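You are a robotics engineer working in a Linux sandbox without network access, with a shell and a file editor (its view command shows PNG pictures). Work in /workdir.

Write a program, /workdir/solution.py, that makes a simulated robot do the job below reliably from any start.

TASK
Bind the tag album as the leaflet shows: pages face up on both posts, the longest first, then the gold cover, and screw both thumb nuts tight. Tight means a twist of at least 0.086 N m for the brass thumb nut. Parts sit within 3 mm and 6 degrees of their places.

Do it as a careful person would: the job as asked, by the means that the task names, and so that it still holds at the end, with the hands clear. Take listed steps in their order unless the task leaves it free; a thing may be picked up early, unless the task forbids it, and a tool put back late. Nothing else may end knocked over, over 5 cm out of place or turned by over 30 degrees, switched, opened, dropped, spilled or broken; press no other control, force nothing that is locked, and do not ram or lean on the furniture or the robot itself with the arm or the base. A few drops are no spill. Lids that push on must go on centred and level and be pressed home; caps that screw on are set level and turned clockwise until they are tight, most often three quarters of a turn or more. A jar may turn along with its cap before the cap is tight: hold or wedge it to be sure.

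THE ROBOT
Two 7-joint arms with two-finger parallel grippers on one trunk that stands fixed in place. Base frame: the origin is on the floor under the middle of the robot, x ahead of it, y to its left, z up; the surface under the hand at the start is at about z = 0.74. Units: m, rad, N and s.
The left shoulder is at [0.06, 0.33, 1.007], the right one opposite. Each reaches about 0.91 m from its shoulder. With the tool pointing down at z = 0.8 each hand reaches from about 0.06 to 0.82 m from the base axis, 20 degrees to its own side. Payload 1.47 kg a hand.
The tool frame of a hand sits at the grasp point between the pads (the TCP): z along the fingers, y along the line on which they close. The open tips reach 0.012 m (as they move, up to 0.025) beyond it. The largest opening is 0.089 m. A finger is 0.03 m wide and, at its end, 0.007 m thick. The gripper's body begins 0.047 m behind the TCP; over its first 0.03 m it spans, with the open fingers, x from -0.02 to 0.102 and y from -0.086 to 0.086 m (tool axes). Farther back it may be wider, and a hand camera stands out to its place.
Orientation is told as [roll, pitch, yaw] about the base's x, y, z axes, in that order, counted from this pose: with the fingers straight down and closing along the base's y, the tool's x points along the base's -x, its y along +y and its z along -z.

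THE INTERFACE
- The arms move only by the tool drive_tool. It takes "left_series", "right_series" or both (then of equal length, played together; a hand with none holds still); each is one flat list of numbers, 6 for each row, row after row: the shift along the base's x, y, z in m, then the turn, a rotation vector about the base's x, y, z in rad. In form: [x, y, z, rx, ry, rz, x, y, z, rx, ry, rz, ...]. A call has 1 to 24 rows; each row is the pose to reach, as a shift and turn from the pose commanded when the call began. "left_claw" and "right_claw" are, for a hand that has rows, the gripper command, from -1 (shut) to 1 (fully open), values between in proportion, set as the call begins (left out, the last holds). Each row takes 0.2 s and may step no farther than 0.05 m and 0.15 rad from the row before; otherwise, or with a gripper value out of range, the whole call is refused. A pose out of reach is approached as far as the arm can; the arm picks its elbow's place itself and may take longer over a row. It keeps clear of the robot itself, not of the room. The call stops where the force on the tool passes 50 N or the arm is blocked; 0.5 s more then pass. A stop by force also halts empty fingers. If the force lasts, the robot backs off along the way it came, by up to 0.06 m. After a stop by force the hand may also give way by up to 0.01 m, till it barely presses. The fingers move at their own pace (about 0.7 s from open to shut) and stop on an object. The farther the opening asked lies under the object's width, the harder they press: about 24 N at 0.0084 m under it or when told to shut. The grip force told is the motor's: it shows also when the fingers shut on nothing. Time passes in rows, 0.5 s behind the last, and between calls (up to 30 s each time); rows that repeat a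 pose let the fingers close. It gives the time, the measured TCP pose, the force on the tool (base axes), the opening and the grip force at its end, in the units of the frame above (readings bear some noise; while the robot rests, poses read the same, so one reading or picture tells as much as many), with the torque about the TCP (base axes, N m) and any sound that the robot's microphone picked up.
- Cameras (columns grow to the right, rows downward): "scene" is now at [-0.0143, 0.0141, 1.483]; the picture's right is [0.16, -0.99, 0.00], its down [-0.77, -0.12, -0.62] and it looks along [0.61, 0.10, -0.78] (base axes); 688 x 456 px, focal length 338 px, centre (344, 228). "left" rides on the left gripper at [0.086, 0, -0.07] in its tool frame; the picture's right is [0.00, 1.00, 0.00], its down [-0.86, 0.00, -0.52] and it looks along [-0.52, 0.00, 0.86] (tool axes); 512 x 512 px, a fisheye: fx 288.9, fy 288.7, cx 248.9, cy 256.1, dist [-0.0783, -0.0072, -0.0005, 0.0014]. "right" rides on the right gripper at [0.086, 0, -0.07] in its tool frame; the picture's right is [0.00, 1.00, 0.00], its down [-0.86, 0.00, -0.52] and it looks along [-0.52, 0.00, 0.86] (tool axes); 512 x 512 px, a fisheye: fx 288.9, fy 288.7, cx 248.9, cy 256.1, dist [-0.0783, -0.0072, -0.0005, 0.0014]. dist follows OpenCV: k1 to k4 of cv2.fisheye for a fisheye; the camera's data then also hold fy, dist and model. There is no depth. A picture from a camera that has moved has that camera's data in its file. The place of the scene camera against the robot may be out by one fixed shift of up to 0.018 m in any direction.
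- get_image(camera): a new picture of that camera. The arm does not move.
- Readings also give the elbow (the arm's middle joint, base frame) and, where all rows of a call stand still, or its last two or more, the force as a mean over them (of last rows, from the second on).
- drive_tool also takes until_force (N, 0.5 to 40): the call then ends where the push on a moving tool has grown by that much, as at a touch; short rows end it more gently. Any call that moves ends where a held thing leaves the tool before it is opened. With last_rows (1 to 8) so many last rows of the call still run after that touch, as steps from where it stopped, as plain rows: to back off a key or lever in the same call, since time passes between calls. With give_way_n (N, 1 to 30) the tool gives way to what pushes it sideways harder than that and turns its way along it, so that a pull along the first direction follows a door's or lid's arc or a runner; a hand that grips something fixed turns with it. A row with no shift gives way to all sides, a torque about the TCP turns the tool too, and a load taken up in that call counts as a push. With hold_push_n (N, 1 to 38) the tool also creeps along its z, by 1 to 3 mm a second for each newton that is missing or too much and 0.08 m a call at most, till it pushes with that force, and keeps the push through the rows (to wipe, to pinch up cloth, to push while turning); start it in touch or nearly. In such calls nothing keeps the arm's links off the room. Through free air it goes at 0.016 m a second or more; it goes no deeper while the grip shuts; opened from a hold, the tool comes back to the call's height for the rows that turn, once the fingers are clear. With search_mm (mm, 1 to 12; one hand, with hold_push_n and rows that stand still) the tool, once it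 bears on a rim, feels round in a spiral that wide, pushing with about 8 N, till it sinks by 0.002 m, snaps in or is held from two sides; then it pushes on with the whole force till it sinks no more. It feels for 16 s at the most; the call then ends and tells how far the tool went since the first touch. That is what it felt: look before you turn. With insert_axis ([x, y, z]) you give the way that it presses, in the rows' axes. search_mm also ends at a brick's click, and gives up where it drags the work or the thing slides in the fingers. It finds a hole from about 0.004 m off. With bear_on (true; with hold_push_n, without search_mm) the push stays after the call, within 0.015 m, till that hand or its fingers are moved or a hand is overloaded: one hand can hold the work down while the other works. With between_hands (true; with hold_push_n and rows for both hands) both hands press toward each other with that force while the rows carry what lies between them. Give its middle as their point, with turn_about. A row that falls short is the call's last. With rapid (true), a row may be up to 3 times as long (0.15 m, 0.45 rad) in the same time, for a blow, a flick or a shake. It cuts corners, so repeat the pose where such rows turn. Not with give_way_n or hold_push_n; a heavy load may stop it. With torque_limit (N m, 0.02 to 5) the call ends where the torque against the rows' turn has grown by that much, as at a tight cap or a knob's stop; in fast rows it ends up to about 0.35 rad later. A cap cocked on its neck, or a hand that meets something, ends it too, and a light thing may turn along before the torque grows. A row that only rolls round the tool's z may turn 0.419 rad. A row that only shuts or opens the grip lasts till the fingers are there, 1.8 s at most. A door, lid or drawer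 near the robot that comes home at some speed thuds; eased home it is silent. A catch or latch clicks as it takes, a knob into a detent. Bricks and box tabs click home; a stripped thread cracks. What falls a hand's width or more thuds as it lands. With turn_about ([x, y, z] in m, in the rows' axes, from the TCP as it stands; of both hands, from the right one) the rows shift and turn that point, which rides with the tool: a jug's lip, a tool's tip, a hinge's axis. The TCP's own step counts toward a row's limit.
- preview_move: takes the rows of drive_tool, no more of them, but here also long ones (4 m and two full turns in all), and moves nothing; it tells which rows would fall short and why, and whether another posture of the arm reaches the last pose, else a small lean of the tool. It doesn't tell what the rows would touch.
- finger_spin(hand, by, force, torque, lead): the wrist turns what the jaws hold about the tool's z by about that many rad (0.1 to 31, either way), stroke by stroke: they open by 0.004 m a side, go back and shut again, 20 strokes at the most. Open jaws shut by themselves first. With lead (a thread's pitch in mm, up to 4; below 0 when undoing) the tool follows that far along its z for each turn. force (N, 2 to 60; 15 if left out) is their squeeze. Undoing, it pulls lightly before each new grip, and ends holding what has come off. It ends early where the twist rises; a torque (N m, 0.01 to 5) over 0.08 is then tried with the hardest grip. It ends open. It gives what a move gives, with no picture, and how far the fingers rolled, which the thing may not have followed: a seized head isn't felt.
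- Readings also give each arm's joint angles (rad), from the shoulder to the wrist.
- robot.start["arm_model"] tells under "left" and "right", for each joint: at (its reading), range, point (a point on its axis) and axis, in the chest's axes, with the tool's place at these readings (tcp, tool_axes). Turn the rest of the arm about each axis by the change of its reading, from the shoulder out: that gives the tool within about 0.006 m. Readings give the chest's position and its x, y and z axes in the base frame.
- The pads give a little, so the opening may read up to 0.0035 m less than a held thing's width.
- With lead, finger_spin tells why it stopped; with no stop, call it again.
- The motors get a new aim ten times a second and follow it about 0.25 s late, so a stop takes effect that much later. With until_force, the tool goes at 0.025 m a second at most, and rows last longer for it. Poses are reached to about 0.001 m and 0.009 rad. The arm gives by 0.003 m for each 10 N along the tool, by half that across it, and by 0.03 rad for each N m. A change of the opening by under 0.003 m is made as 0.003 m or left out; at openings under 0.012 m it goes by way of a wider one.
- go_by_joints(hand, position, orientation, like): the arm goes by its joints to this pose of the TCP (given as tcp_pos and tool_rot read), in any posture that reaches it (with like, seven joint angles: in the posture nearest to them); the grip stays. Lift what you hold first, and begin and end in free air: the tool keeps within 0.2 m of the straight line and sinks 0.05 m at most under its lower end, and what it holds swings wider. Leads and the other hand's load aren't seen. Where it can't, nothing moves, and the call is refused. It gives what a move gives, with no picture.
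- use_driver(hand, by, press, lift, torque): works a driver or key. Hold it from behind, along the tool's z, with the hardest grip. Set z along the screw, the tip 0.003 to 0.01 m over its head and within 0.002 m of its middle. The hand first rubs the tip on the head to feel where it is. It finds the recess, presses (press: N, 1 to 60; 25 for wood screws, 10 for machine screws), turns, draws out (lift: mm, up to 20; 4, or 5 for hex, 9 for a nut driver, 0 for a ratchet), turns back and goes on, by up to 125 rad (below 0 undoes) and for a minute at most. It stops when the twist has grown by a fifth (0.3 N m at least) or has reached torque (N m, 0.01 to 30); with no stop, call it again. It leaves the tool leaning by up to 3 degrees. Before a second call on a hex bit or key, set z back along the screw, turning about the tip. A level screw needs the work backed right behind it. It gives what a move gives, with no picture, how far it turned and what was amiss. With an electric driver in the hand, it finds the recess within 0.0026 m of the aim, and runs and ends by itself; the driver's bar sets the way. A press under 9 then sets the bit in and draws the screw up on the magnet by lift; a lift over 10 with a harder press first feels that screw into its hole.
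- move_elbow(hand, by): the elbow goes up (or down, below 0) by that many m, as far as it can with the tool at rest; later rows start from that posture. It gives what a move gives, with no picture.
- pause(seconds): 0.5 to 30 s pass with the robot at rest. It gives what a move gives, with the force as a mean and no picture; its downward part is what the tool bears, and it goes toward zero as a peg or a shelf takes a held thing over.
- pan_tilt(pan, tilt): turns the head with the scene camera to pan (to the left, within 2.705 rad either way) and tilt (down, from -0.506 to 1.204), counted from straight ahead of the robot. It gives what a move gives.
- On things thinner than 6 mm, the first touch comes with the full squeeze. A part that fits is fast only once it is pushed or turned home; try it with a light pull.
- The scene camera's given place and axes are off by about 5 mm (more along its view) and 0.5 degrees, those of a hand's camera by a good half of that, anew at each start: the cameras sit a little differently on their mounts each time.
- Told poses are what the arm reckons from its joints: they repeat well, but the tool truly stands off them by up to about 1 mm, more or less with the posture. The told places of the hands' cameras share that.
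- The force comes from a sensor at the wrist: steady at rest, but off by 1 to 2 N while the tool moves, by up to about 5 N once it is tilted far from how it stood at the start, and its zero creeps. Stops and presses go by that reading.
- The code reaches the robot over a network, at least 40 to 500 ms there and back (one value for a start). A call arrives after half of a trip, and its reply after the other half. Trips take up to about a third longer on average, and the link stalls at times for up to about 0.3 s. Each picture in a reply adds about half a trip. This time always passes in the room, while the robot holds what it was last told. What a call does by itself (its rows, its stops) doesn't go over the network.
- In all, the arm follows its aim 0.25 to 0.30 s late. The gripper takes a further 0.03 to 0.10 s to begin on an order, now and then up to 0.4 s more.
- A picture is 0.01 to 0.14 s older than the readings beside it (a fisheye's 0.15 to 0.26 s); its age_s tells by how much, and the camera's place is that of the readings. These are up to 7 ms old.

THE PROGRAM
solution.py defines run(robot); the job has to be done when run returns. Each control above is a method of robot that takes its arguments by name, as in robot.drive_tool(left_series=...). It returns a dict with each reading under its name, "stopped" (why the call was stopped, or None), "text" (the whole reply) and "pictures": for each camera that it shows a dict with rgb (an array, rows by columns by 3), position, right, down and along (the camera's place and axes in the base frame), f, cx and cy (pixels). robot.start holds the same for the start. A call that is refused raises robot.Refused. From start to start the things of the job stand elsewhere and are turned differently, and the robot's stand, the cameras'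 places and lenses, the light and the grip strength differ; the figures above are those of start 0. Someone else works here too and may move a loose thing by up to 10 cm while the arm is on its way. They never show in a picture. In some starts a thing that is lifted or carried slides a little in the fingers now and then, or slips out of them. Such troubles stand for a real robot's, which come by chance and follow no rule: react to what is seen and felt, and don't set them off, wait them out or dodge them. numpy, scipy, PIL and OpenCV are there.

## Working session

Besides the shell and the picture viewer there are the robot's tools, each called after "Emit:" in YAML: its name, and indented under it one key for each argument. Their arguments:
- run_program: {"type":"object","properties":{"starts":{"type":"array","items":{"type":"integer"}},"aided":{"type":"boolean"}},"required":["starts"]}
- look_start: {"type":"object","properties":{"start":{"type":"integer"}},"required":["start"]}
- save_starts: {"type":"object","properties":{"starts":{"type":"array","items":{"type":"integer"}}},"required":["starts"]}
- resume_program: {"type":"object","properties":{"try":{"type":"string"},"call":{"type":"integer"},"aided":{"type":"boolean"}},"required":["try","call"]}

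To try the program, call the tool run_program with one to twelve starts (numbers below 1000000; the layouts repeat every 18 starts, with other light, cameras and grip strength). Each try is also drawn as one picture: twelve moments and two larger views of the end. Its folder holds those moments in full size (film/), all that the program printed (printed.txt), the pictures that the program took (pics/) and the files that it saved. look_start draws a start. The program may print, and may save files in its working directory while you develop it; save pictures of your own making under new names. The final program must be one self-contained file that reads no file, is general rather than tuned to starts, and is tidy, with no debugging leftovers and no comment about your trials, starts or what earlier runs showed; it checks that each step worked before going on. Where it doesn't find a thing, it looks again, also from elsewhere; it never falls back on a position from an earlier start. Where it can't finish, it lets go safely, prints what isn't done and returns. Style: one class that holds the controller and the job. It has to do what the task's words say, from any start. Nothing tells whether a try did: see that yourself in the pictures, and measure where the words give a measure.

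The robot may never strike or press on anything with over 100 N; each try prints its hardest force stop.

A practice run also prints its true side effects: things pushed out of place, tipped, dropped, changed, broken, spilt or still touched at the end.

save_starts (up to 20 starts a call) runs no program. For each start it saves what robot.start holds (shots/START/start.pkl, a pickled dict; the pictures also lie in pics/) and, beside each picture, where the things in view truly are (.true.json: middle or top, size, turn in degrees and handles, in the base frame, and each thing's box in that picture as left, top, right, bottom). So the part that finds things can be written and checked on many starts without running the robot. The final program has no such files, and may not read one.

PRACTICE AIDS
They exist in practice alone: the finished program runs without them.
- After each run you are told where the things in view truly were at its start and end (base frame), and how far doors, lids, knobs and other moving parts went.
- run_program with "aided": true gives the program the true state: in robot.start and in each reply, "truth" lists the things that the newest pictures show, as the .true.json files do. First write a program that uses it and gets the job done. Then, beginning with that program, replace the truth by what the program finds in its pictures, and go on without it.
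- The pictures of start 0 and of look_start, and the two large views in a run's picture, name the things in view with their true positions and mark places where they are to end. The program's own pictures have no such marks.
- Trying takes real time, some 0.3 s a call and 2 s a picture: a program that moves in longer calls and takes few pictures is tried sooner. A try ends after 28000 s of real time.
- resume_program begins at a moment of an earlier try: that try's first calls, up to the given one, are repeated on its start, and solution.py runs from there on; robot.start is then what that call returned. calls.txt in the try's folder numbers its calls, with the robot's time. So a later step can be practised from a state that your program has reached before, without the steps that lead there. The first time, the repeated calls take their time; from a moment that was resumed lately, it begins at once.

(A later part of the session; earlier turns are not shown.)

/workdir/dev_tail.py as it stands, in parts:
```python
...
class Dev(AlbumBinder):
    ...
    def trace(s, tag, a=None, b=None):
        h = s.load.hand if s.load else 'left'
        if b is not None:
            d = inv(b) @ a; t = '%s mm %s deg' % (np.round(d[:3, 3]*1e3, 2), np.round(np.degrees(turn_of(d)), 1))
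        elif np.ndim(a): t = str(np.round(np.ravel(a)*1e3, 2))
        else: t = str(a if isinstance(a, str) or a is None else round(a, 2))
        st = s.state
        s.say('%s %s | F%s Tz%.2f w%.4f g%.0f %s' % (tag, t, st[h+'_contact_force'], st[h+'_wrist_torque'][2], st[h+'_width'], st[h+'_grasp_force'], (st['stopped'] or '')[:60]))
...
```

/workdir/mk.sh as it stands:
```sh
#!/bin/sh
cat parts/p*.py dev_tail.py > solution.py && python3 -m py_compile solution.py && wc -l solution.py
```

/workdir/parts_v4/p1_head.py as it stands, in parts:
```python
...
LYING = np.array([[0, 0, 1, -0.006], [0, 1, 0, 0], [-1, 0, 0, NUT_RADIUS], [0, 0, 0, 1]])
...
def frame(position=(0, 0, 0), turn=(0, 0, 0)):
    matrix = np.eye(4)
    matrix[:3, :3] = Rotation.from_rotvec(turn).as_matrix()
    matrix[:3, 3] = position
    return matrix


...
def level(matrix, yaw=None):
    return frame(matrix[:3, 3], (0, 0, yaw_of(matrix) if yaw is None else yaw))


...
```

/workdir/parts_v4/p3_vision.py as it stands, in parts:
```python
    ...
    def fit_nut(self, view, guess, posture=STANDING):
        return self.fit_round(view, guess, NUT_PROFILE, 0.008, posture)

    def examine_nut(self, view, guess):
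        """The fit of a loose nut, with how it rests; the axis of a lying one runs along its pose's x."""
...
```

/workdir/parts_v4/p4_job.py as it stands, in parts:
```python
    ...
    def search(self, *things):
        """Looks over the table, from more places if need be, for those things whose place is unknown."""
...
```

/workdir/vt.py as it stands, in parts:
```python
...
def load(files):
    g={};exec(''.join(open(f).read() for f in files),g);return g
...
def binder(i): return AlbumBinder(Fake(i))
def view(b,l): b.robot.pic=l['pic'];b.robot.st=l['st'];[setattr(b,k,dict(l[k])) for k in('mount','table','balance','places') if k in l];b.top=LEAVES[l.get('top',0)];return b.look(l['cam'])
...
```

```bash
cd /workdir && cat parts/p4_job.py; cat dev_tail.py
```

```text
    # ---------------------------------------------------------------- finding things

    def note(self, thing, views, guess=None):
        """Remembers where these pictures show the thing best; tells whether they show it."""
        fits = [fit for view in views
                for fit in (self.spot_nuts(view) if thing is NUT else self.spot_leaf(view, thing))]
        expected = [fit for fit in fits if guess is not None and apart(fit.pose, guess) < 0.02 and thing is NUT]
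        if fits:
            self.places[thing.name] = max(expected or fits, key=lambda fit: fit.score).pose
        return bool(fits)

    def search(self, *things):
        """Looks over the table, from more places if need be, for those things whose place is unknown."""
        missing = [thing for thing in things if thing.name not in self.places]
        for spots in SURVEYS:
            if missing:
                self.views = [self.look_down(*spot) for spot in spots]
                missing = [thing for thing in missing if not self.note(thing, self.views)]
        require(not missing, "not found: " + ", ".join(thing.name for thing in missing))

    def look_down(self, hand, x, y):
        self.travel(hand, frame((x, y, self.table[hand] + SURVEY_HEIGHT), (0, 0, -np.pi / 2)) @ DOWN)
        return self.look(hand)

    def close_in(self, thing, planner):
        """Follows the thing until it is seen from its planned hover; gives the plan for taking it there."""
        for _ in range(5):
            self.unwind()
            self.search(self.top, thing)
            plan = planner()
            guess = self.places.pop(thing.name)
            self.travel(plan.hand, plan.hover, plan.opening)
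            view = self.look(plan.hand)
            if not self.note(thing, [view], guess) or apart(self.places[thing.name], guess) > 0.015:
                self.in_vain.append(guess)
            elif self.fumbles >= 2:
                self.fumbles = 0
                self.drag_free(view, carry(self.places[thing.name], plan.middle))
            else:
                return planner(view)
        raise RuntimeError(f"the {thing.name} was not seen from close by")

    def bare(self, rgb):
        """Which of these colours are those of the bare table."""
        return (norm(self.tone(rgb)[..., :2], axis=-1) < 0.12) & (rgb[..., 1] > 35)

    def crowding(self, view, thing, plan):
        """What share of the ground under the open fingers is not bare table."""
        feet = [(x * FINGER_HALF_WIDTH, side * (plan.opening / 2 + y), self.tip_depth(plan.opening))
                for x, y, side in product((-1, 0, 1), (0.002, 0.008, 0.014), (-1, 1))]
        rgb, clear = self.sample(view, carry(self.places[thing.name] @ plan.grip, feet))
        return np.mean(clear & ~self.bare(rgb))

    def drag_free(self, view, point):
        """Draws a thing away from its neighbours, with the shut fingers resting on this point of it."""
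        hand, ground = view.hand, self.overhead(view, self.table[view.hand])
        around = (ground.points - point)[ground.clear & ~self.bare(ground.rgb)] * (1, 1, 0)
        away = -around[norm(around, axis=1) < 0.05].sum(axis=0)
        tool = frame(point, (0, 0, yaw_of(view.tool @ DOWN))) @ self.grip_at(0, 0.005)
        self.travel(hand, raised(tool, 0.025), 0)
        if self.lower(hand, tool):
            shifts = np.linspace(0, 0.022 * away / max(norm(away), 1e-9), 10)
            self.drive(hand, [frame(shift) @ self.aim[hand] for shift in shifts], hold_push_n=3)
            self.aim[hand] = self.tool(hand)

    def calibrate(self, hand, attempt):
        """Measures the place of the hand's camera and the table's height on a page nearby."""
        self.search(*LEAVES)
        leaf = sorted(LEAVES[1:], key=lambda page: norm(self.places[page.name][:3, 3] - SHOULDER[hand]))[attempt % 2]
        pose, views = level(self.places.pop(leaf.name)), []
        middle = pose @ frame((leaf.length / 2 - MARGIN, 0, 0))
        for yaw, roll, lean in ((0, 0, 0), (-1.3, -0.35, 0), (-2.6, 0, 0), (-1.3, 0, 0.4), (0, 0, -0.35), (0, 0, 0.4)):
            aimed = middle @ frame(turn=(roll, lean, 0)) @ frame(turn=(0, 0, yaw)) @ DOWN
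            self.travel(hand, aimed @ frame((-0.05, 0, -0.08)))
            views.append(self.look(hand))
        pose = self.places[leaf.name] = self.fit_mount(hand, leaf, views)
        underside = carry(pose, (leaf.length / 2 - MARGIN, 0, -THICK))[2]
        self.table[hand] = min(underside, underside - REST_TOP, key=lambda top: abs(top - self.table[hand]))

    # ---------------------------------------------------------------- pages

    def album(self, hand, height):
        """The level frame between the posts at this height over the table."""
        pose = level(self.places[self.top.name])
        return raised(pose, self.table[hand] + height - pose[2, 3])

    def stack_height(self):
        return THICK * (LEAVES.index(self.top) + 1)

    def lookout(self, hand, grip):
        """The tool's pose with the carried leaf short of the posts and, if upright, the camera over them."""
        short = 0.03 if abs(grip[0, 2]) > 0.05 else max(0.03, CAMERA_MOUNT[0, 3] - grip[0, 3])
        return self.album(hand, POST_TOP + THICK + 0.008) @ frame((short, 0, 0)) @ grip

    def find_posts(self, view):
        """The level frame between the posts' tips."""
        guess = self.album(view.hand, self.stack_height())
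        del self.places[self.top.name]
        try:
            face = level(self.track_leaf(view, self.top, guess, 0.002, 0.004))
        except RuntimeError:
            require(self.note(self.top, [view]), "the album is not where it was")
            guess = self.album(view.hand, self.stack_height())
            face = level(self.track_leaf(view, self.top, guess, 0.002, 0.004))
        self.places[self.top.name] = face
        free = POST_TOP - self.stack_height()
        if self.top in (LEAVES[0], LEAVES[-1]):
            return raised(face, free)
        # A page has play on the posts, but brass stands out against it.
        profile = ((0.0026, 0.002), (0.0026, free - 0.002), (0.0017, free))
        first, second = (self.fit_round(view, face @ frame((0, side * POST_SIDE, 0)), profile, 0.0012).pose[:3, 3]
                         for side in (-1, 1))
        self.trace("posts", carry(inv(face), [first, second])[:, :2] - [(0, -POST_SIDE), (0, POST_SIDE)])
        x, y, _ = second - first
        return raised(frame((first + second) / 2, (0, 0, np.arctan2(-x, y))), free)

    def plan_leaf(self, leaf, view=None):
        """A hand and its grip (the tool in the leaf's frame) that serve for both taking and threading."""
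        pose, middle = self.places[leaf.name], np.array([leaf.length / 2 - MARGIN, 0, 0])
        for hand in [view.hand] if view else self.nearest_first(pose @ frame(middle)):
            on_rest = (abs(carry(pose, middle)[2] - self.table[hand] - REST_TOP - THICK) < 0.004
                       and norm(pose[:2, 2]) < 0.1 and apart(pose, self.places[self.top.name]) > 0.07)
            depth, shifts = (0.004, [0]) if on_rest else (0.0008, [0, -0.012, 0.012, -0.024])
            plans = []
            for lean, shift in product((0, -0.1, 0.1, -0.2, 0.2, -0.3, 0.3), shifts):
                grip = frame(middle + (shift, 0, 0)) @ self.grip_at(WIDTH, THICK + depth, lean)
                hover = raised(level(pose @ frame(middle)) @ frame(-middle) @ grip, 0.045)
                tools = hover, self.lookout(hand, grip), self.album(hand, POST_TOP) @ grip
                if all(self.reaches(hand, tool) for tool in tools):
                    plans.append(Record(hand=hand, grip=grip, hover=hover, middle=middle, lean=lean,
                                        width=WIDTH, opening=WIDTH + 0.009))
            if plans:
                return min(plans, key=lambda plan: (abs(plan.lean), view and self.crowding(view, leaf, plan)))
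        del self.places[leaf.name]
        raise RuntimeError(f"no hand reaches both the {leaf.name} and the album")

    def take(self, thing, plan):
        """Grasps the thing as planned; a nut also from as high as the rails of a page rest."""
        pose = self.places.pop(thing.name) @ frame(plan.middle)
        target = (level(pose) if norm(pose[:2, 2]) < 0.035 else pose) @ inv(frame(plan.middle)) @ plan.grip
        self.fumbles += 1
        self.travel(plan.hand, raised(target, 0.018))
        self.lower(plan.hand, target, 0.003)
        short = self.tool(plan.hand)[2, 3] - target[2, 3]
        require(short < (0.0145 if thing is NUT else 0.004), f"the fingers did not get down to the {thing.name}")
        self.grasp(plan.hand, plan.width, [0] if thing is NUT and short < 0.004 else plan.width + CLOSING_STEPS)
        self.fumbles = 0

    def held_leaf(self, hand, leaf, grip):
        """A picture with the held leaf masked out, and the leaf's pose in it."""
        require(self.holding(), f"the {leaf.name} slipped out")
        view = self.look(hand)
        pose = self.track_leaf(view, leaf, view.tool @ inv(grip), 0.004, 0.08)
        self.hide(view, carry(pose, np.vstack([self.corners(leaf) - (0.001, 0, z) for z in (0, THICK)])))
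        return view, pose

    def thread(self, hand, leaf, grip):
        """Lowers the held leaf until the posts are in its holes; gives the frame between their tips."""
        self.travel(hand, self.lookout(hand, grip))
        for _ in range(5):
            view, pose = self.held_leaf(hand, leaf, grip)
            self.trace("slid", pose, view.tool @ inv(grip))
            grip, tips = inv(pose) @ view.tool, self.find_posts(view)
            finger_ends = [(x, 0, self.tip_depth(WIDTH)) for x in (-FINGER_HALF_WIDTH, FINGER_HALF_WIDTH)]
            depth = max(THICK, -carry(grip, finger_ends)[:, 2].min())
            above = raised(tips, THICK + 0.004) @ grip
            self.move(hand, raised(above, 0.003), above, step=0.015)
            self.lower(hand, raised(tips, self.stack_height() - POST_TOP + depth + 0.0003) @ grip)
            view, pose = self.held_leaf(hand, leaf, grip)
            self.trace("lowered", pose, tips)
            if pose[2, 3] - THICK < tips[2, 3] - 0.0015 and apart(pose, tips) < 0.003:
                return tips
            grip = inv(pose) @ view.tool
            self.move(hand, raised(tips, THICK + 0.008) @ grip, self.lookout(hand, grip), step=0.008)
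        raise RuntimeError(f"the {leaf.name} did not go onto the posts")

    def is_bound(self, hand, leaf):
        """Whether the leaf, as last seen by this hand, lies flat and square on the stack."""
        gap = inv(self.album(hand, self.stack_height() + THICK)) @ self.places[leaf.name]
        turn = turn_of(gap)
        return norm(gap[:2, 3]) < 0.005 and abs(gap[2, 3]) < 0.0025 and norm(turn[:2]) < 0.04 and abs(turn[2]) < 0.1

    def bind(self, leaf, attempt):
        plan = self.close_in(leaf, partial(self.plan_leaf, leaf))
        if not self.is_bound(plan.hand, leaf):
            self.take(leaf, plan)
            tips = self.thread(plan.hand, leaf, plan.grip)
            self.release()
            seat = raised(tips, self.stack_height() + THICK - POST_TOP)
            self.places[leaf.name] = self.track_leaf(self.look(plan.hand), leaf, seat, 0.004, 0.05)
            self.trace("after", self.places[leaf.name], seat)
            require(self.is_bound(plan.hand, leaf), f"the {leaf.name} does not lie flat on the stack")
        self.top = leaf

    # ---------------------------------------------------------------- thumb nuts

    def nut_grip(self, lean=0.0, offset=0.0):
        """The tool in the nut's frame; the more it leans, the nearer its fingers' lower corners are to the axis."""
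        point = frame((offset * (1 - abs(lean)) - 0.018 * lean, 0, NUT_HEIGHT / 2))
        return point @ self.grip_at(2 * NUT_RADIUS, 0.0055 if lean else 0.004, lean)

    def hover_over(self, hand, nut):
        """A pose within reach that has the hand's camera nearly straight over the nut, or None."""
        stances = [level(nut, yaw) @ frame((0, 0, 0.148)) for yaw in YAWS]
        stances += [level(nut, self.neutral_yaw(hand, nut)) @ frame((short, 0, 0.154), (0, 0.3, 0))
                    for short in (0, 0.03, 0.06, 0.09)]
        tools = (stance @ DOWN @ frame((-0.06, 0, 0.07)) for stance in stances)
        return next((tool for tool in tools if self.reaches(hand, tool)), None)

    def nut_plans(self, hand, nut, rests, lean):
        """The ways to take the nut, the most useful first: to screw it on, to tip it, or just to shift it."""
        def spin(turn):
            return self.spin(hand, nut @ frame(turn=(0, 0, turn)) @ DOWN)

        turns, offsets, best_use = YAWS, (0, -OFF_CENTRE, OFF_CENTRE), "screw"
        if rests != "upright":
            # Always tipped the same way round, it stands upright after three times at the most.
            turns = sorted((0, np.pi) if rests == "lying" else YAWS, key=lambda turn: abs(spin(turn - TIP_SPIN)))
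            offsets, best_use = offsets[1:], "tip"
        if lean > 0:
            # So far out a nut is beside the leaflets, and the hand comes from its own side.
            turns = sorted(turns, key=lambda turn: abs(spin(turn) + 0.5 * SIDE[hand]))
        for width, across in [(2 * NUT_RADIUS, 0)] + [(NUT_HEIGHT, np.pi / 2)] * (rests == "lying"):
            for offset, turn in product(offsets, turns):
                grip = frame(turn=(0, 0, turn + across)) @ self.nut_grip(lean, offset)
                use = "shift" if hand == "right" or lean or across or offset != offsets[0] else best_use
                if all(self.reaches(hand, raised(nut @ grip, height)) for height in (0, 0.05)):
                    yield Record(hand=hand, grip=grip, use=use, width=width, opening=width + 0.012)

    def awkwardness(self, view, plan):
        """Ranks grips on a nut by their crowding; fingers that both stay high hold a lying one only by its ends."""
        crowding = self.crowding(view, NUT, plan)
        return (0, crowding) if crowding <= 0.5 else (1, plan.width)

    def plan_nut(self, view=None):
        """A hand and its grip on the nut: upright with the left hand if it can be, fingers on bare table."""
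        seen = self.examine_nut(view, self.places[NUT.name]) if view else None
        nut = self.places[NUT.name] = seen.pose if view else level(self.places[NUT.name], 0)
        for lean in (0, -0.15, -0.3, -0.4, 1.0):
            for hand in [view.hand] if view else self.nearest_first(nut) if lean else HANDS:
                plans = list(self.nut_plans(hand, nut, seen.rests if view else "upright", lean))
                hover = self.hover_over(hand, nut)
                if plans and hover is not None:
                    plan = min(plans, key=partial(self.awkwardness, view)) if view else plans[0]
                    return Record(**vars(plan), hover=hover, middle=(0, 0, NUT_HEIGHT))
        self.in_vain.append(self.places.pop(NUT.name))
        raise RuntimeError("no hand reaches the thumb nut")

    def handy_spot(self, plan):
        """A free place near the album where the left hand can take the nut, and the tool's pose to leave it there."""
        points = []
        for view in self.views:
            ground = self.overhead(view, self.table[plan.hand])
            room = ndimage.distance_transform_edt(np.pad(ground.clear & self.bare(ground.rgb), 1))[1:-1, 1:-1]
            points += list(ground.points[::3, ::3][room[::3, ::3] * ground.cell > (0.06 if plan.use == "tip" else 0.04)])
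        album = self.album(plan.hand, 0)[:3, 3]
        for spot in map(frame, sorted(points, key=lambda point: norm(point - album) + 0.5 * point[0])):
            homes = [level(spot, yaw - yaw_of(plan.grip @ DOWN)) @ plan.grip for yaw in YAWS]
            if plan.use == "tip":
                homes = [level(spot, self.neutral_yaw("left", spot) + TIP_SPIN) @ frame((0, 0, 0.001))
                         @ self.on_corner(plan.width, TIP_LEAN)]
            homes = [home for home in homes if self.reaches(plan.hand, raised(home, 0.05))]
            if homes and self.reaches("left", level(spot, YAWS[0]) @ frame((0.06, 0, 0.08)) @ DOWN):
                return spot, min(homes, key=lambda home: norm(turn_of(inv(home) @ self.aim[plan.hand])))
        raise RuntimeError("there is no free place for the thumb nut")

    def fetch_nut(self):
        """Gets a nut upright into the left hand, shifting it or tipping it by quarter turns first if need be."""
        for _ in range(8):
            plan = self.close_in(NUT, self.plan_nut)
            nut = self.places[NUT.name]
            self.take(NUT, plan)
            tool = self.tool(plan.hand)
            if (tool @ inv(plan.grip))[2, 3] > self.table[plan.hand] + 0.004:
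                plan.use = "shift"
            if plan.use == "screw":
                grip = inv(level(nut, yaw_of(tool @ DOWN))) @ tool
                return frame((grip[0, 3], 0, grip[2, 3])) @ DOWN
            spot, self.load.home = self.handy_spot(plan)
            self.put_down()
            self.places[NUT.name] = spot
        raise RuntimeError("the thumb nut did not come to stand within reach")

    def set_nut(self, side, grip):
        """Sets the held nut on a post's tip; gives the grip as last seen."""
        self.travel("left", self.album("left", POST_TOP + 0.02) @ frame((0.035, -0.05, 0)) @ grip)
        view = self.look("left")
        require(self.holding(), "the thumb nut slipped out")
        guess = view.tool @ inv(grip)
        nut = max((self.fit_nut(view, raised(guess, -slide)) for slide in np.arange(0, 0.009, 0.001)),
                  key=lambda fit: fit.score - 20 * apart(fit.pose, guess))
        self.trace("nut carried q%.2f s%.2f" % (nut.quality, nut.score), nut.pose, view.tool @ inv(grip))
        grip = inv(nut.pose) @ view.tool
        tip = self.find_posts(view) @ frame((0, side * POST_SIDE, 0))
        self.move("left", raised(tip, 0.02) @ grip, raised(tip, 0.003) @ grip, step=0.015)
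        self.lower("left", raised(tip, -0.005) @ grip, 0.0006)
        self.trace("nut set", self.tool("left") @ inv(grip), tip)
        return grip

    def is_caught(self):
        """Whether a post keeps the held nut from following a light push to and fro."""
        rest, pushes = self.aim["left"], []
        for shift in (-0.0015, 0.0015, 0):
            self.drive("left", [rest @ frame((shift, 0, 0))] * 4)
            pushes.append(rest[:3, 0] @ self.force("left"))
        self.trace("pushes", np.array(pushes) / 1000)
        return pushes[0] - pushes[1] > 1.5

    def hold_album(self):
        """Presses the album's pointed end to the table with the right hand; gives the force reading to keep."""
        opening = 0.018
        point = self.album("right", 2 * THICK) @ frame((LEAVES[1].length - MARGIN - 0.006, 0, 0))
        tool = point @ self.on_corner(opening, 0.6)
        self.travel("right", raised(tool, 0.012), opening, alone=False)
        press = self.force("right") + (0, 0, 11)
        require(self.lower("right", raised(tool, -0.006)), "the right hand did not meet the album")
        self.keep_pressing(press)
        return press

    def keep_pressing(self, press):
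        """Trims the right hand until it presses straight down, so that the album does not creep."""
        for _ in range(8):
            excess = self.force("right") - press
            if norm(excess) > 1.5:
                self.drive("right", [frame(GIVE * excess) @ self.aim["right"]] * 2)

    def swing(self, nut, grip, angle, lead=0.0, step=0.35, **options):
        """Turns the left hand about the nut's axis; gives the angle that it made."""
        angles = np.linspace(0.12 * np.sign(angle), angle, int(abs(angle) / step) + 2)
        poses = [nut @ frame((0, 0, lead * turn / (2 * np.pi)), (0, 0, turn)) @ grip for turn in angles]
        self.drive("left", poses, **options)
        return angle / 2 + wrap(yaw_of(self.tool("left") @ inv(grip)) - yaw_of(nut) - angle / 2)

    def screw(self, grip, press, back):
        """Turns the nut down in strokes that begin at this angle; tells whether it twice withstood the torque."""
        axis = level(self.tool("left") @ inv(grip))
        cover = self.table["left"] + self.stack_height()
        angle, total, withstood = 0.0, 0.0, 0
        for _ in range(45):
            self.keep_pressing(press)
            turn = self.swing(axis @ frame(turn=(0, 0, angle)), grip, STROKE_END - angle, NUT_LEAD,
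                              0.1 if withstood else 0.35, torque_limit=NUT_TORQUE)
            angle, total = angle + turn, total - turn
            tight = "torque" in (self.state["stopped"] or "") and total > 0.75 * NUT_TURN
            withstood = withstood + 1 if tight else 0
            self.trace("stroke", total)
            if withstood == 2 or total > 1.25 * NUT_TURN:
                break
            strain = self.force("left")
            self.set_fingers("left", 2 * NUT_RADIUS + 0.006)
            axis[:2, 3] += GIVE * (strain - self.force("left"))[:2]
            axis[2, 3] = cover + NUT_LEAD * max(0.0, NUT_TURN - total) / (2 * np.pi)
            grip = self.nut_grip()
            angle += self.swing(axis @ frame(turn=(0, 0, angle)), grip, back - angle)
            self.set_fingers("left", 0)
            require(self.holding(), "the thumb nut fell off its post")
        # The hand springs back after a stop, so the last turn is a plain one.
        self.swing(axis @ frame(turn=(0, 0, angle)), grip, -0.25, step=0.1)
        self.trace("stroke", total + 0.25)
        return withstood == 2

    def fasten(self, side, attempt):
        grip = self.set_nut(side, self.fetch_nut())
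        press = self.hold_album()
        require(self.is_caught() or self.is_caught(), "the thumb nut missed its post")
        self.load.home = None
        if not self.screw(grip, press, STROKE_START[side]):
            print("Not done: a thumb nut is on its post, but was not felt to be tight.")

    # ---------------------------------------------------------------- the job

    def get_ready(self, attempt):
        for hand in HANDS if attempt % 2 else reversed(HANDS):
            self.take_posture(hand)

    def stand_clear(self, attempt):
        for hand in reversed(HANDS) if attempt % 2 else HANDS:
            self.park(hand)

    def persist(self, step):
        """Tries a step, with empty hands, until it works; tells whether it did."""
        for attempt in range(ATTEMPTS):
            try:
                if self.load:
                    self.put_down()
                step(attempt)
                return True
            except (RuntimeError, self.robot.Refused) as trouble:
                print(f"Setback: {trouble}.")
        return False

    def run(self):
        steps = [("getting ready", self.get_ready)]
        steps += [(f"measuring the {hand} camera", partial(self.calibrate, hand)) for hand in HANDS]
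        steps += [(f"binding the {leaf.name}", partial(self.bind, leaf)) for leaf in LEAVES[1:]]
        steps += [(f"screwing on the {name} thumb nut", partial(self.fasten, side))
                  for name, side in (("first", 1), ("second", -1))]
        while steps and self.persist(steps[0][1]):
            steps.pop(0)
        if steps:
            print("Not done: " + ", ".join(name for name, _ in steps) + ".")
        if not self.persist(self.stand_clear):
            print("Not done: taking the hands clear.")


def run(robot):
    AlbumBinder(robot).run()


import pickle, traceback
class Dev(AlbumBinder):
    def __init__(s, robot):
        s.log, s.lines, s.truth = [], [], None
        super().__init__(robot)
    def say(s, text): s.lines.append('%6.1f %s' % (s.state['time'], text))
    def trace(s, tag, a=None, b=None):
        h = s.load.hand if s.load else 'left'
        if b is not None:
            d = inv(b) @ a; t = '%s mm %s deg' % (np.round(d[:3, 3]*1e3, 2), np.round(np.degrees(turn_of(d)), 1))
        elif np.ndim(a): t = str(np.round(np.ravel(a)*1e3, 2))
        else: t = str(a if isinstance(a, str) or a is None else round(a, 2))
        st = s.state
        s.say('%s %s | F%s Tz%.2f w%.4f g%.0f %s' % (tag, t, st[h+'_contact_force'], st[h+'_wrist_torque'][2], st[h+'_width'], st[h+'_grasp_force'], (st['stopped'] or '')[:60]))
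    def drive(s, hand, poses, opening=None, **o):
        r = super().drive(hand, poses, opening, **o)
        g = inv(poses[-1]) @ s.tool(hand)
        if (r and 'torque_limit' not in o) or (not r and norm(g[:3, 3]) > .002 and s.state[hand+'_contact_force'][2] < 3):
            s.say('   drive %s gap %s %s F%s %s' % (hand, np.round(g[:3, 3]*1e3, 1), o, s.state[hand+'_contact_force'], r))
        return r
    def look(s, hand):
        v = super().look(hand)
        tag = '/'.join(f.name for f in traceback.extract_stack()[-3:-1])
        s.log.append(dict(tag=tag, cam=hand, pic=dict(v.lens), st={k: x for k, x in s.state.items() if k != 'pictures'}, mount=dict(s.mount), table=dict(s.table), balance=dict(s.balance), top=LEAVES.index(s.top), places=dict(s.places)))
        return v
    def note(s, thing, *a):
        r = super().note(thing, *a); P = s.places.get(thing.name)
        s.say('#%d note %s %s' % (len(s.log)-1, thing.name, r and (np.round(P[:3, 3], 4), np.round(np.degrees([yaw_of(P), np.arccos(min(1,P[2, 2]))]), 1))))
        return r
    def calibrate(s, hand, n):
        super().calibrate(hand, n); s.trace('mount %s table %.4f' % (hand, s.table[hand]), s.mount[hand], CAMERA_MOUNT)
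    def take(s, thing, plan, *a):
        s.say('take %s %s%s x%.3f lean %.2f' % (thing.name, plan.hand, ' '+getattr(plan,'use',''), norm(plan.grip[:2,3]), np.arccos(min(1,-plan.grip[2, 2])))); super().take(thing, plan, *a); s.trace('took')
    def drag_free(s, v, p):
        a = s.tool(v.hand); super().drag_free(v, p); s.say('DRAG %s -> %s F%s' % (np.round(p, 3), np.round(s.tool(v.hand)[:3, 3], 3), s.force(v.hand)))
    def take_posture(s, h):
        q = s.state[h+'_joint angles']
        try: super().take_posture(h)
        except s.robot.Refused as e: s.say('POSTURE refused %s' % e); raise
        if s.state['time'] > 60: s.say('POSTURE %s %s -> %s' % (h, np.round(q, 1), np.round(s.state[h+'_joint angles'], 1)))
    def persist(s, step):
        def wrapped(n):
            try: return step(n)
            except (RuntimeError, s.robot.Refused) as e: s.say('#%d SETBACK %s' % (len(s.log)-1, e)); raise
        return super().persist(wrapped)
def run(robot):
    d = Dev(robot)
    try: d.run()
    finally:
        pickle.dump(d.log, open('log.pkl', 'wb')); open('trace.txt', 'w').write('\n'.join(d.lines)+'\n')
```

```bash
cd /workdir && ./mk.sh && ls runs | tail -12 && cat e9.py && cat show.py && tail -40 runs/028_start0/trace.txt
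```

```text
1042 solution.py
025_start137
026_start0
026_start12
026_start3
026_start5
027_start0
027_start12
027_start3
027_start5
028_start0
028_start12
028_start5
def body(s):
    rng=np.random.default_rng(int(1e4*sum(s.state['right_tcp_pos'])))
    s.get_ready(0)
    for h in HANDS: s.persist(partial(s.calibrate,h))
    for leaf in LEAVES[1:]: s.persist(partial(s.bind,leaf))
    s.search(s.top,NUT);s.look_down('left',.55,.02);T=tru(s,'left','nut');R=tru(s,'left','page rest')
    if len(T)<2: T=tru(s,'scene','nut')
    spot=s.spot_nuts;o=frame(max(t['centre'] for t in T));s.spot_nuts=lambda v:[f for f in spot(v) if apart(f.pose,o)>.012]
    R=max(R,key=lambda t:t['centre'][1]);rest=frame((*R['centre'][:2],.746),(0,0,np.radians(R['yaw'])))
    cases=[('cover',0),('rest',0),('cover',1),('steps',0),('rest',1)]
    globals()['ATTEMPTS']=4
    for k in [4,1,4]:
        where,tip=cases[k];g=[]
        if not s.persist(lambda n:g.append(s.fetch_nut())): s.say('FAILED nut');break
        P={'cover':s.album('left',s.stack_height())@frame((rng.uniform(.022,.06),rng.uniform(-.016,.016),0)),'steps':s.album('left',4*THICK)@frame((.101,rng.uniform(-.01,.01),0)),
           'rest':rest@frame((rng.uniform(-.002,.002),rng.uniform(-.06,0.02),0),(0,0,np.pi*0))}[where]
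        if where=='rest': P=level(P,yaw_of(rest))
        else: P=level(P,-np.pi/2)
        if tip:
            s.put_down();s.places[NUT.name]=level(s.aim['left'])@frame((0,0,s.table['left']-s.aim['left'][2,3]));s.close_in(NUT,s.plan_nut)
            n=s.places[NUT.name];plan=next(s.nut_plans('left',n,'hole up',0));plan.middle=(0,0,0);s.take(NUT,plan)
            s.load.home=level(P,s.neutral_yaw('left',P)+TIP_SPIN-rng.uniform(0,1.2))@frame((0,0,.002))@s.on_corner(.018,TIP_LEAN)
        else: s.load.home=P@g[0]
        with suppress(RuntimeError): s.put_down()
        s.say('PLACED %s %d'%(where,tip));tru(s,'left','nut');s.places.pop(NUT.name,None)
    else:
        if not s.persist(lambda n:s.fetch_nut()): s.say('FAILED nut')
    s.persist(s.stand_clear);tru(s,'scene','nut','back','page rest')
from vt import *
ims=[]
for a in sys.argv[1:]:
    r,i=a.split('#');l=pickle.load(open(f'runs/{r}/log.pkl','rb'))[int(i)];ims.append(gam(l['pic']['rgb'][20:420,56:456],.75))
sheet(ims,'show',3)
 426.3    drive left gap [-0.3  0.  -7.4] {'until_force': 4.0} F[-0.4, 0.0, -0.3] stopped in row 11 (left hand): the force on the tool changed by as much as was asked; the commanded pose now lies on the row's line, as far along as the tool got
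 432.2 #53 note thumb nut (array([0.505 , 0.161 , 0.7401]), array([34.4,  0. ]))
 432.2 take thumb nut left tip x0.006 lean 0.00
 439.4 took None | F[0.0, 0.1, -0.4] Tz0.00 w0.0180 g24 
 453.5 #54 note thumb nut (array([0.4711, 0.142 , 0.7401]), array([0., 0.]))
 453.5 take thumb nut left tip x0.006 lean 0.00
 460.2 took None | F[-0.3, 0.1, 0.0] Tz0.00 w0.0180 g24 
 474.0 #55 note thumb nut (array([0.4735, 0.1438, 0.7401]), array([63.,  0.]))
 474.0 take thumb nut left tip x0.006 lean 0.00
 480.4 took None | F[-0.4, -0.1, -0.5] Tz0.00 w0.0180 g24 
 494.0 #56 note thumb nut (array([0.4763, 0.1485, 0.7401]), array([0., 0.]))
 494.0 take thumb nut left screw x0.000 lean 0.00
 500.1 took None | F[-0.6, 0.0, -0.4] Tz0.00 w0.0177 g24 
 508.2 PLACED rest 0
 508.2    truth brass thum [0.577, 0.255, 0.753] 81.0 tilt 0 | brass thum [0.642, -0.026, 0.747] 168.0 tilt 0
 526.4 #59 note thumb nut (array([0.5763, 0.2541, 0.7401]), array([0., 0.]))
 533.3 #60 note thumb nut (array([0.5767, 0.2542, 0.7401]), array([154.7,   0. ]))
 533.3 take thumb nut left shift x0.006 lean 0.00
 543.0    drive left gap [  0.2  -1.8 -12.9] {'until_force': 4.0} F[-0.3, 0.1, -0.2] stopped in row 4 (left hand): the force on the tool changed by as much as was asked; the commanded pose now lies on the row's line, as far along as the tool got
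 547.5 #60 SETBACK the grasp missed
 572.1 #63 note thumb nut (array([0.5799, 0.2525, 0.7401]), array([0., 0.]))
 578.5 #64 note thumb nut (array([0.5797, 0.2522, 0.7401]), array([74.5,  0. ]))
 578.5 take thumb nut left shift x0.006 lean 0.00
 585.1    drive left gap [  0.5  -0.8 -12.9] {'until_force': 4.0} F[-0.1, 0.1, 0.4] stopped in row 4 (left hand): the force on the tool changed by as much as was asked; the commanded pose now lies on the row's line, as far along as the tool got
 589.6 #64 SETBACK the grasp missed
 611.3 #67 note thumb nut (array([0.5813, 0.2506, 0.7401]), array([0., 0.]))
 617.9 #68 note thumb nut (array([0.5808, 0.2504, 0.7401]), array([68.8,  0. ]))
 623.5    drive left gap [ -1.2   0.3 -11. ] {'until_force': 4.0} F[-0.1, -0.2, -0.6] stopped in row 13 (left hand): the force on the tool changed by as much as was asked; the commanded pose now lies on the row's line, as far along as the tool got
 626.2 DRAG [0.581 0.25  0.754] -> [0.576 0.272 0.784] F[-1.1 -0.2  4.1]
 629.2 #69 note thumb nut (array([0.5815, 0.2572, 0.7401]), array([143.2,   0. ]))
 629.2 take thumb nut left shift x0.006 lean 0.00
 639.0    drive left gap [  0.2  -0.5 -13.1] {'until_force': 4.0} F[-0.3, 0.0, -0.2] stopped in row 3 (left hand): the force on the tool changed by as much as was asked; the commanded pose now lies on the row's line, as far along as the tool got
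 643.5 #69 SETBACK the grasp missed
 669.0 #72 note thumb nut (array([0.5832, 0.2568, 0.7401]), array([0., 0.]))
 675.5 #73 note thumb nut (array([0.583 , 0.2567, 0.7401]), array([160.4,   0. ]))
 675.5 take thumb nut left shift x0.006 lean 0.00
 685.0    drive left gap [ -0.3  -0.3 -13.2] {'until_force': 4.0} F[-0.6, 0.1, 0.4] stopped in row 5 (left hand): the force on the tool changed by as much as was asked; the commanded pose now lies on the row's line, as far along as the tool got
 689.5 #73 SETBACK the grasp missed
 689.5 FAILED nut
 698.8    truth album back [0.605, 0.097, 0.751] -59.0 tilt 0 | brass thum [0.584, 0.258, 0.753] 87.0 tilt 0 | brass thum [0.642, -0.026, 0.747] 168.0 tilt 0 | page rest [0.64, 0.255, 0.748] -88.0 tilt 0
```

```bash
cd /workdir && export OMP_NUM_THREADS=1 && python3 show.py 028_start0#60 028_start0#64 028_start0#73 && grep -n "" runs/028_start0/calls.txt | awk -F'[ :]+' '1' | sed -n '1,3p' && grep -E " 54[0-9]\.[0-9]" runs/028_start0/calls.txt | cut -c1-250 | head -20
```

```text
1:1 0.8 s drive_tool
2:2 3.5 s go_by_joints
3:3 4.4 s drive_tool
299 541.5 s drive_tool
300 543.0 s drive_tool
301 544.3 s drive_tool
302 545.3 s drive_tool
303 546.4 s drive_tool
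304 547.5 s drive_tool
305 548.8 s drive_tool
306 549.8 s drive_tool
```

View /workdir/my/show.png

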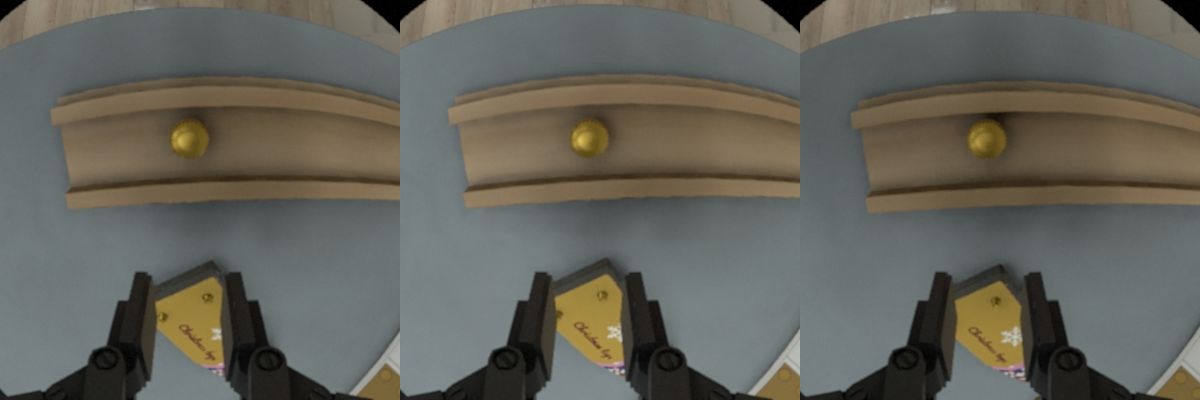

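```bash
cd /workdir && cat vt.py util.py | head -80; cat ed.py; cat summ.py
```

```text
from util import *
import glob,time,sys
np.set_printoptions(precision=2,suppress=True,linewidth=200)
def load(files):
    g={};exec(''.join(open(f).read() for f in files),g);return g
G=load(sorted(glob.glob('parts/p*.py')));globals().update({k:v for k,v in G.items() if not k.startswith('__')})
class Fake:
    def __init__(s,i): s.start=start(i%18)
    def pause(s,seconds): return s.st
    def get_image(s,camera): return {'pictures':{camera:s.pic}}
def binder(i): return AlbumBinder(Fake(i))
def view(b,l): b.robot.pic=l['pic'];b.robot.st=l['st'];[setattr(b,k,dict(l[k])) for k in('mount','table','balance','places') if k in l];b.top=LEAVES[l.get('top',0)];return b.look(l['cam'])
KEY=['album back','red album','green album','white album','blue album','pink album','gold album']
def tpose(T,k):
    t=[t for t in T if KEY[k] in t['name']][0]
    z=t['centre'][2]+.0012 if k else .7425
    if k and abs(z-.7582)<.0005:z=.7584
    return frame((*t['centre'][:2],z),(0,0,np.radians(t['yaw'])))@frame((MARGIN-LEAVES[k].length/2,0,0))
def err(P,Q,k):
    m=frame((LEAVES[k].length/2-MARGIN,0,0));d=inv(Q@m)@P@m;return np.r_[d[:3,3]*1e3,np.degrees(turn_of(d))]
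def draw(b,v,fits,sc=2):
    im=cv2.resize(gam(np.clip(v.rgb,0,255),.75),None,fx=sc,fy=sc,interpolation=cv2.INTER_CUBIC)
    for leaf,f in fits:
        if f is None: continue
        a=np.linspace(0,6.28,16);H=np.vstack([np.c_[.003*np.cos(a),s*.017+.003*np.sin(a),0*a] for s in(-1,1)])
        for p in b.project(v,carry(f.pose,np.vstack([b.leaf_shape(leaf).rim.reshape(-1,3)[::2],H]))): cv2.circle(im,tuple(int(round(x)) for x in (p+.5)*sc-.5),0,(0,255,255),-1)
        for p,m in zip(f.edges.pixels.mean(1),b.misfit(f.edges,f.pose)): cv2.circle(im,tuple(int(round(x)) for x in (p+.5)*sc-.5),2,(0,255,0) if abs(m)<1 else (255,0,255),-1)
    return im
import json,pickle,numpy as np
def truth(i):
    out={}
    for c in ['scene','left','right']:
        for t in json.load(open(f'shots/{i}/pics/000_{c}.true.json'))['things']:
            out[(t['name'],tuple(t['centre']))]=t
    return list(out.values())
def start(i): return pickle.load(open(f'shots/{i}/start.pkl','rb'))
import cv2
def sheet(ims,name,cols=3,scale=1):
    ims=[cv2.resize(i,None,fx=scale,fy=scale,interpolation=cv2.INTER_CUBIC if scale>1 else cv2.INTER_AREA) if scale!=1 else i for i in ims]
    H=max(i.shape[0] for i in ims);W=max(i.shape[1] for i in ims)
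    rows=(len(ims)+cols-1)//cols
    o=np.zeros((rows*H,cols*W,3),np.uint8)
    for k,i in enumerate(ims):
        if i.ndim==2:i=np.dstack([i]*3)
        o[k//cols*H:k//cols*H+i.shape[0],k%cols*W:k%cols*W+i.shape[1]]=np.clip(i,0,255)
    cv2.imwrite(f'my/{name}.png',o[...,::-1])
def project(pic,P):
    R=np.array([pic['right'],pic['down'],pic['along']]);q=(P-np.array(pic['position']))@R.T
    if 'dist' not in pic:
        return np.stack([pic['cx']+pic['f']*q[...,0]/q[...,2],pic['cy']+pic['f']*q[...,1]/q[...,2]],-1)
    r=np.hypot(q[...,0],q[...,1])+1e-12;t=np.arctan2(r,q[...,2]);k=pic['dist']
    td=t*(1+k[0]*t**2+k[1]*t**4+k[2]*t**6+k[3]*t**8)
    return np.stack([pic['cx']+pic['f']*td*q[...,0]/r,pic['cy']+pic['fy']*td*q[...,1]/r],-1)
def ortho(pic,c,yaw,hx,hy,res):
    u=np.arange(-hx,hx,res);v=np.arange(hy,-hy,-res);U,V=np.meshgrid(u,v)
    P=np.stack([c[0]+U*np.cos(yaw)-V*np.sin(yaw),c[1]+U*np.sin(yaw)+V*np.cos(yaw),0*U+c[2]],-1)
    m=project(pic,P).astype(np.float32)
    return cv2.remap(pic['rgb'],m[...,0],m[...,1],cv2.INTER_CUBIC)
def gam(im,g=0.6): return (255*(im/255.)**g).astype(np.uint8)
P1,P2,P3,P4=['parts/'+n for n in('p1_head.py','p2_motion.py','p3_vision.py','p4_job.py')]
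def sub(f,a,b):
    s=open(f).read();assert s.count(a)==1,(a,s.count(a));open(f,'w').write(s.replace(a,b))
def between(f,a,b,new):
    s=open(f).read();assert s.count(a)==1,(a,s.count(a));i=s.index(a);j=s.index(b,i);open(f,'w').write(s[:i]+new+s[j:])
import sys,glob,re
for r in sorted(glob.glob(f'runs/{sys.argv[1]}_*'),key=lambda r:int(r.split('start')[1])):
    try:L=open(r+'/trace.txt').read().splitlines()
    except: print(r,'no trace');continue
    out=[];n=0
    for i,l in enumerate(L):
        b=l[7:].split(' | ')[0]
        if b.startswith('take'): out.append('| '+b.split()[1]+':'+b.split()[3][0]+('' if b.endswith('0.00') else b[-5:]))
        elif b.startswith('lowered'): out.append('%.0f'%float(re.findall(r'-?\d+\.\d*',b)[2]))
        elif b.startswith('slid'):
            v=[abs(float(x)) for x in re.findall(r'-?\d+\.\d*(?:e[-+]\d+)?',b)]
            if max(v[:3])>1.5 or max(v[3:])>2: out.append('<'+re.sub(' +',' ',b)+'>')
        elif b.startswith('nut carried'):
            v=[float(x) for x in re.findall(r'-?\d+\.\d*',b)];out.append('c(q%.2f s%.2f %.1f %.1f)'%tuple(v[:4]))
        elif b.startswith('nut set'): out.append('set%.1f'%float(re.findall(r'-?\d+\.\d*',b)[2]))
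        elif b.startswith('pushes'): v=[float(x) for x in re.findall(r'-?\d+\.\d*',b)];out.append('p%.1f'%(v[0]-v[1]))
        elif b.startswith('stroke') and ('stopped' in l or i+1==len(L) or not('stroke' in L[i+1] or 'trim' in L[i+1])): out.append(b[7:]+re.search(r'Tz\S+',l)[0]+re.search(r' g\d+',l)[0][1:]+('!' if 'stopped' in l else ''))
        elif 'SETBACK' in b: out.append('\n    **'+l[:7].strip()+' '+b[:110]+'**')
        elif 'note' in b and b.endswith('False'): out.append('[%s lost]'%' '.join(b.split()[0:3:2]))
    print(r[5:],'t=%s'%L[-1][:7].strip(),' '.join(out))
```

```bash
cd /workdir && export OMP_NUM_THREADS=1 OPENBLAS_NUM_THREADS=1 && cat > t30.py <<'E'
from vt import *
import re
for r in sys.argv[1:]:
    log=pickle.load(open(f'runs/{r}/log.pkl','rb'));b=binder(int(r.split('start')[1]))
    L=open(f'runs/{r}/trace.txt').read().splitlines()
    for i,l in enumerate(L):
        if 'take thumb nut' in l and 'note' in L[i-1]:
            k=int(re.search(r'#(\d+)',L[i-1])[1]);p=[float(x) for x in re.findall(r'-?\d+\.\d*',L[i-1].split('array')[1])]
            v=view(b,log[k]);out=[]
            for h in (0,.006):
                g=frame((p[0],p[1],p[2]+h));f=b.fit_nut(v,g)
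                ly=max(b.fit_nut(v,level(f.pose,y),LYING).score for y in np.arange(0,np.pi,.1))
                out.append('h%d up %.2f ly %.2f'%(h*1e3,f.score,ly))
            print(r,k,p,b.examine_nut(v,frame(p)).rests,' | '.join(out),l.split('nut')[1][:12])
E
python3 t30.py 028_start0 028_start5 026_start0 026_start5 023_start135
```

```text
028_start0 47 [0.3895, 0.0735, 0.7401] upright h0 up 0.69 ly 0.43 | h6 up 0.68 ly 0.37  left screw 
028_start0 48 [0.3893, 0.0736, 0.7401] upright h0 up 0.69 ly 0.43 | h6 up 0.69 ly 0.37  left tip x0
028_start0 52 [0.6152, 0.255, 0.7401] lying h0 up 0.49 ly 0.65 | h6 up 0.53 ly 0.68  left shift 
028_start0 53 [0.505, 0.161, 0.7401] lying h0 up 0.54 ly 0.65 | h6 up 0.52 ly 0.57  left tip x0
028_start0 54 [0.4711, 0.142, 0.7401] hole up h0 up 0.71 ly 0.43 | h6 up 0.64 ly 0.39  left tip x0
028_start0 55 [0.4735, 0.1438, 0.7401] lying h0 up 0.57 ly 0.65 | h6 up 0.58 ly 0.59  left tip x0
028_start0 56 [0.4763, 0.1485, 0.7401] upright h0 up 0.68 ly 0.46 | h6 up 0.68 ly 0.38  left screw 
028_start0 60 [0.5767, 0.2542, 0.7401] lying h0 up 0.54 ly 0.58 | h6 up 0.63 ly 0.45  left shift 
028_start0 64 [0.5797, 0.2522, 0.7401] lying h0 up 0.54 ly 0.57 | h6 up 0.63 ly 0.46  left shift 
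028_start0 69 [0.5815, 0.2572, 0.7401] lying h0 up 0.50 ly 0.56 | h6 up 0.60 ly 0.42  left shift 
028_start0 73 [0.583, 0.2567, 0.7401] lying h0 up 0.52 ly 0.59 | h6 up 0.60 ly 0.46  left shift 
028_start5 47 [0.5042, 0.0296, 0.7395] upright h0 up 0.68 ly 0.46 | h6 up 0.71 ly 0.38  left screw 
028_start5 48 [0.5037, 0.03, 0.7395] upright h0 up 0.67 ly 0.45 | h6 up 0.71 ly 0.38  left tip x0
028_start5 52 [0.5227, 0.1373, 0.7395] lying h0 up 0.53 ly 0.67 | h6 up 0.55 ly 0.62  left tip x0
028_start5 53 [0.5105, 0.0552, 0.7395] hole up h0 up 0.64 ly 0.45 | h6 up 0.68 ly 0.35  left tip x0
028_start5 54 [0.5075, 0.0447, 0.7395] lying h0 up 0.55 ly 0.69 | h6 up 0.53 ly 0.64  left tip x0
028_start5 55 [0.5108, 0.0487, 0.7395] upright h0 up 0.69 ly 0.48 | h6 up 0.69 ly 0.39  left screw 
028_start5 59 [0.6058, 0.1834, 0.7395] lying h0 up 0.53 ly 0.56 | h6 up 0.63 ly 0.43  left shift 
028_start5 63 [0.6066, 0.183, 0.7395] lying h0 up 0.49 ly 0.58 | h6 up 0.59 ly 0.44  left shift 
028_start5 68 [0.6097, 0.1751, 0.7395] lying h0 up 0.55 ly 0.60 | h6 up 0.64 ly 0.47  left shift 
028_start5 72 [0.6105, 0.1747, 0.7395] lying h0 up 0.52 ly 0.56 | h6 up 0.63 ly 0.44  left shift 
026_start0 47 [0.3895, 0.0736, 0.74] upright h0 up 0.69 ly 0.43 | h6 up 0.68 ly 0.37  left screw 
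026_start0 51 [0.6272, 0.0589, 0.74] lying h0 up 0.43 ly 0.62 | h6 up 0.49 ly 0.61  left tip x0
026_start0 52 [0.5068, 0.1681, 0.74] upright h0 up 0.68 ly 0.43 | h6 up 0.69 ly 0.36  left screw 
026_start0 56 [0.5765, 0.2554, 0.74] lying h0 up 0.56 ly 0.58 | h6 up 0.65 ly 0.46  left tip x0
026_start0 57 [0.5181, 0.1734, 0.74] upright h0 up 0.69 ly 0.44 | h6 up 0.69 ly 0.37  left screw 
026_start0 58 [0.5176, 0.1739, 0.74] upright h0 up 0.68 ly 0.45 | h6 up 0.69 ly 0.37  left tip x0
026_start0 62 [0.569, 0.2525, 0.74] lying h0 up 0.45 ly 0.57 | h6 up 0.47 ly 0.63  left tip x0
026_start0 66 [0.5721, 0.2524, 0.74] lying h0 up 0.46 ly 0.59 | h6 up 0.48 ly 0.63  left tip x0
026_start0 72 [0.6136, 0.2564, 0.74] lying h0 up 0.50 ly 0.61 | h6 up 0.56 ly 0.63  left shift 
026_start0 76 [0.6157, 0.2538, 0.74] lying h0 up 0.52 ly 0.65 | h6 up 0.57 ly 0.64  left tip x0
026_start0 80 [0.6169, 0.2485, 0.74] lying h0 up 0.52 ly 0.64 | h6 up 0.56 ly 0.67  left tip x0
026_start0 85 [0.6226, 0.2541, 0.74] lying h0 up 0.49 ly 0.60 | h6 up 0.51 ly 0.65  left tip x0
026_start0 89 [0.6249, 0.2541, 0.74] lying h0 up 0.50 ly 0.63 | h6 up 0.54 ly 0.67  left shift 
026_start0 94 [0.6308, 0.2537, 0.74] lying h0 up 0.50 ly 0.63 | h6 up 0.55 ly 0.66  left tip x0
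026_start5 47 [0.5042, 0.0299, 0.7395] upright h0 up 0.68 ly 0.46 | h6 up 0.72 ly 0.38  left screw 
026_start5 48 [0.5045, 0.0301, 0.7395] upright h0 up 0.67 ly 0.45 | h6 up 0.71 ly 0.38  left tip x0
023_start135 42 [0.7523, -0.0135, 0.7393] upright h0 up 0.65 ly 0.47 | h6 up 0.68 ly 0.37  right shift
023_start135 43 [0.5208, 0.0368, 0.7406] upright h0 up 0.70 ly 0.46 | h6 up 0.73 ly 0.39  left screw 
023_start135 47 [0.6779, -0.193, 0.7393] upright h0 up 0.66 ly 0.45 | h6 up 0.67 ly 0.37  right shift
023_start135 48 [0.5027, -0.0159, 0.7406] upright h0 up 0.70 ly 0.46 | h6 up 0.73 ly 0.39  left screw 
023_start135 53 [0.5372, 0.024, 0.7406] lying h0 up 0.60 ly 0.68 | h6 up 0.58 ly 0.62  left tip x0
023_start135 57 [0.5382, 0.0717, 0.7406] lying h0 up 0.53 ly 0.70 | h6 up 0.54 ly 0.62  left tip x0
023_start135 61 [0.5377, 0.0713, 0.7406] lying h0 up 0.52 ly 0.71 | h6 up 0.52 ly 0.64  left tip x0
023_start135 67 [0.5342, 0.0568, 0.7406] lying h0 up 0.52 ly 0.68 | h6 up 0.52 ly 0.61  left tip x0
023_start135 71 [0.4704, 0.0008, 0.7406] upright h0 up 0.70 ly 0.46 | h6 up 0.72 ly 0.39  left screw 
023_start135 75 [0.5544, -0.093, 0.7406] lying h0 up 0.47 ly 0.65 | h6 up 0.47 ly 0.59  left shift 
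023_start135 76 [0.5205, 0.0369, 0.7406] lying h0 up 0.52 ly 0.67 | h6 up 0.51 ly 0.59  left tip x0
023_start135 77 [0.4897, 0.013, 0.7406] hole up h0 up 0.70 ly 0.45 | h6 up 0.68 ly 0.38  left tip x0
023_start135 78 [0.4863, 0.0161, 0.7406] lying h0 up 0.54 ly 0.69 | h6 up 0.54 ly 0.65  left tip x0
023_start135 79 [0.4898, 0.0115, 0.7406] upright h0 up 0.70 ly 0.48 | h6 up 0.69 ly 0.39  left screw 
```

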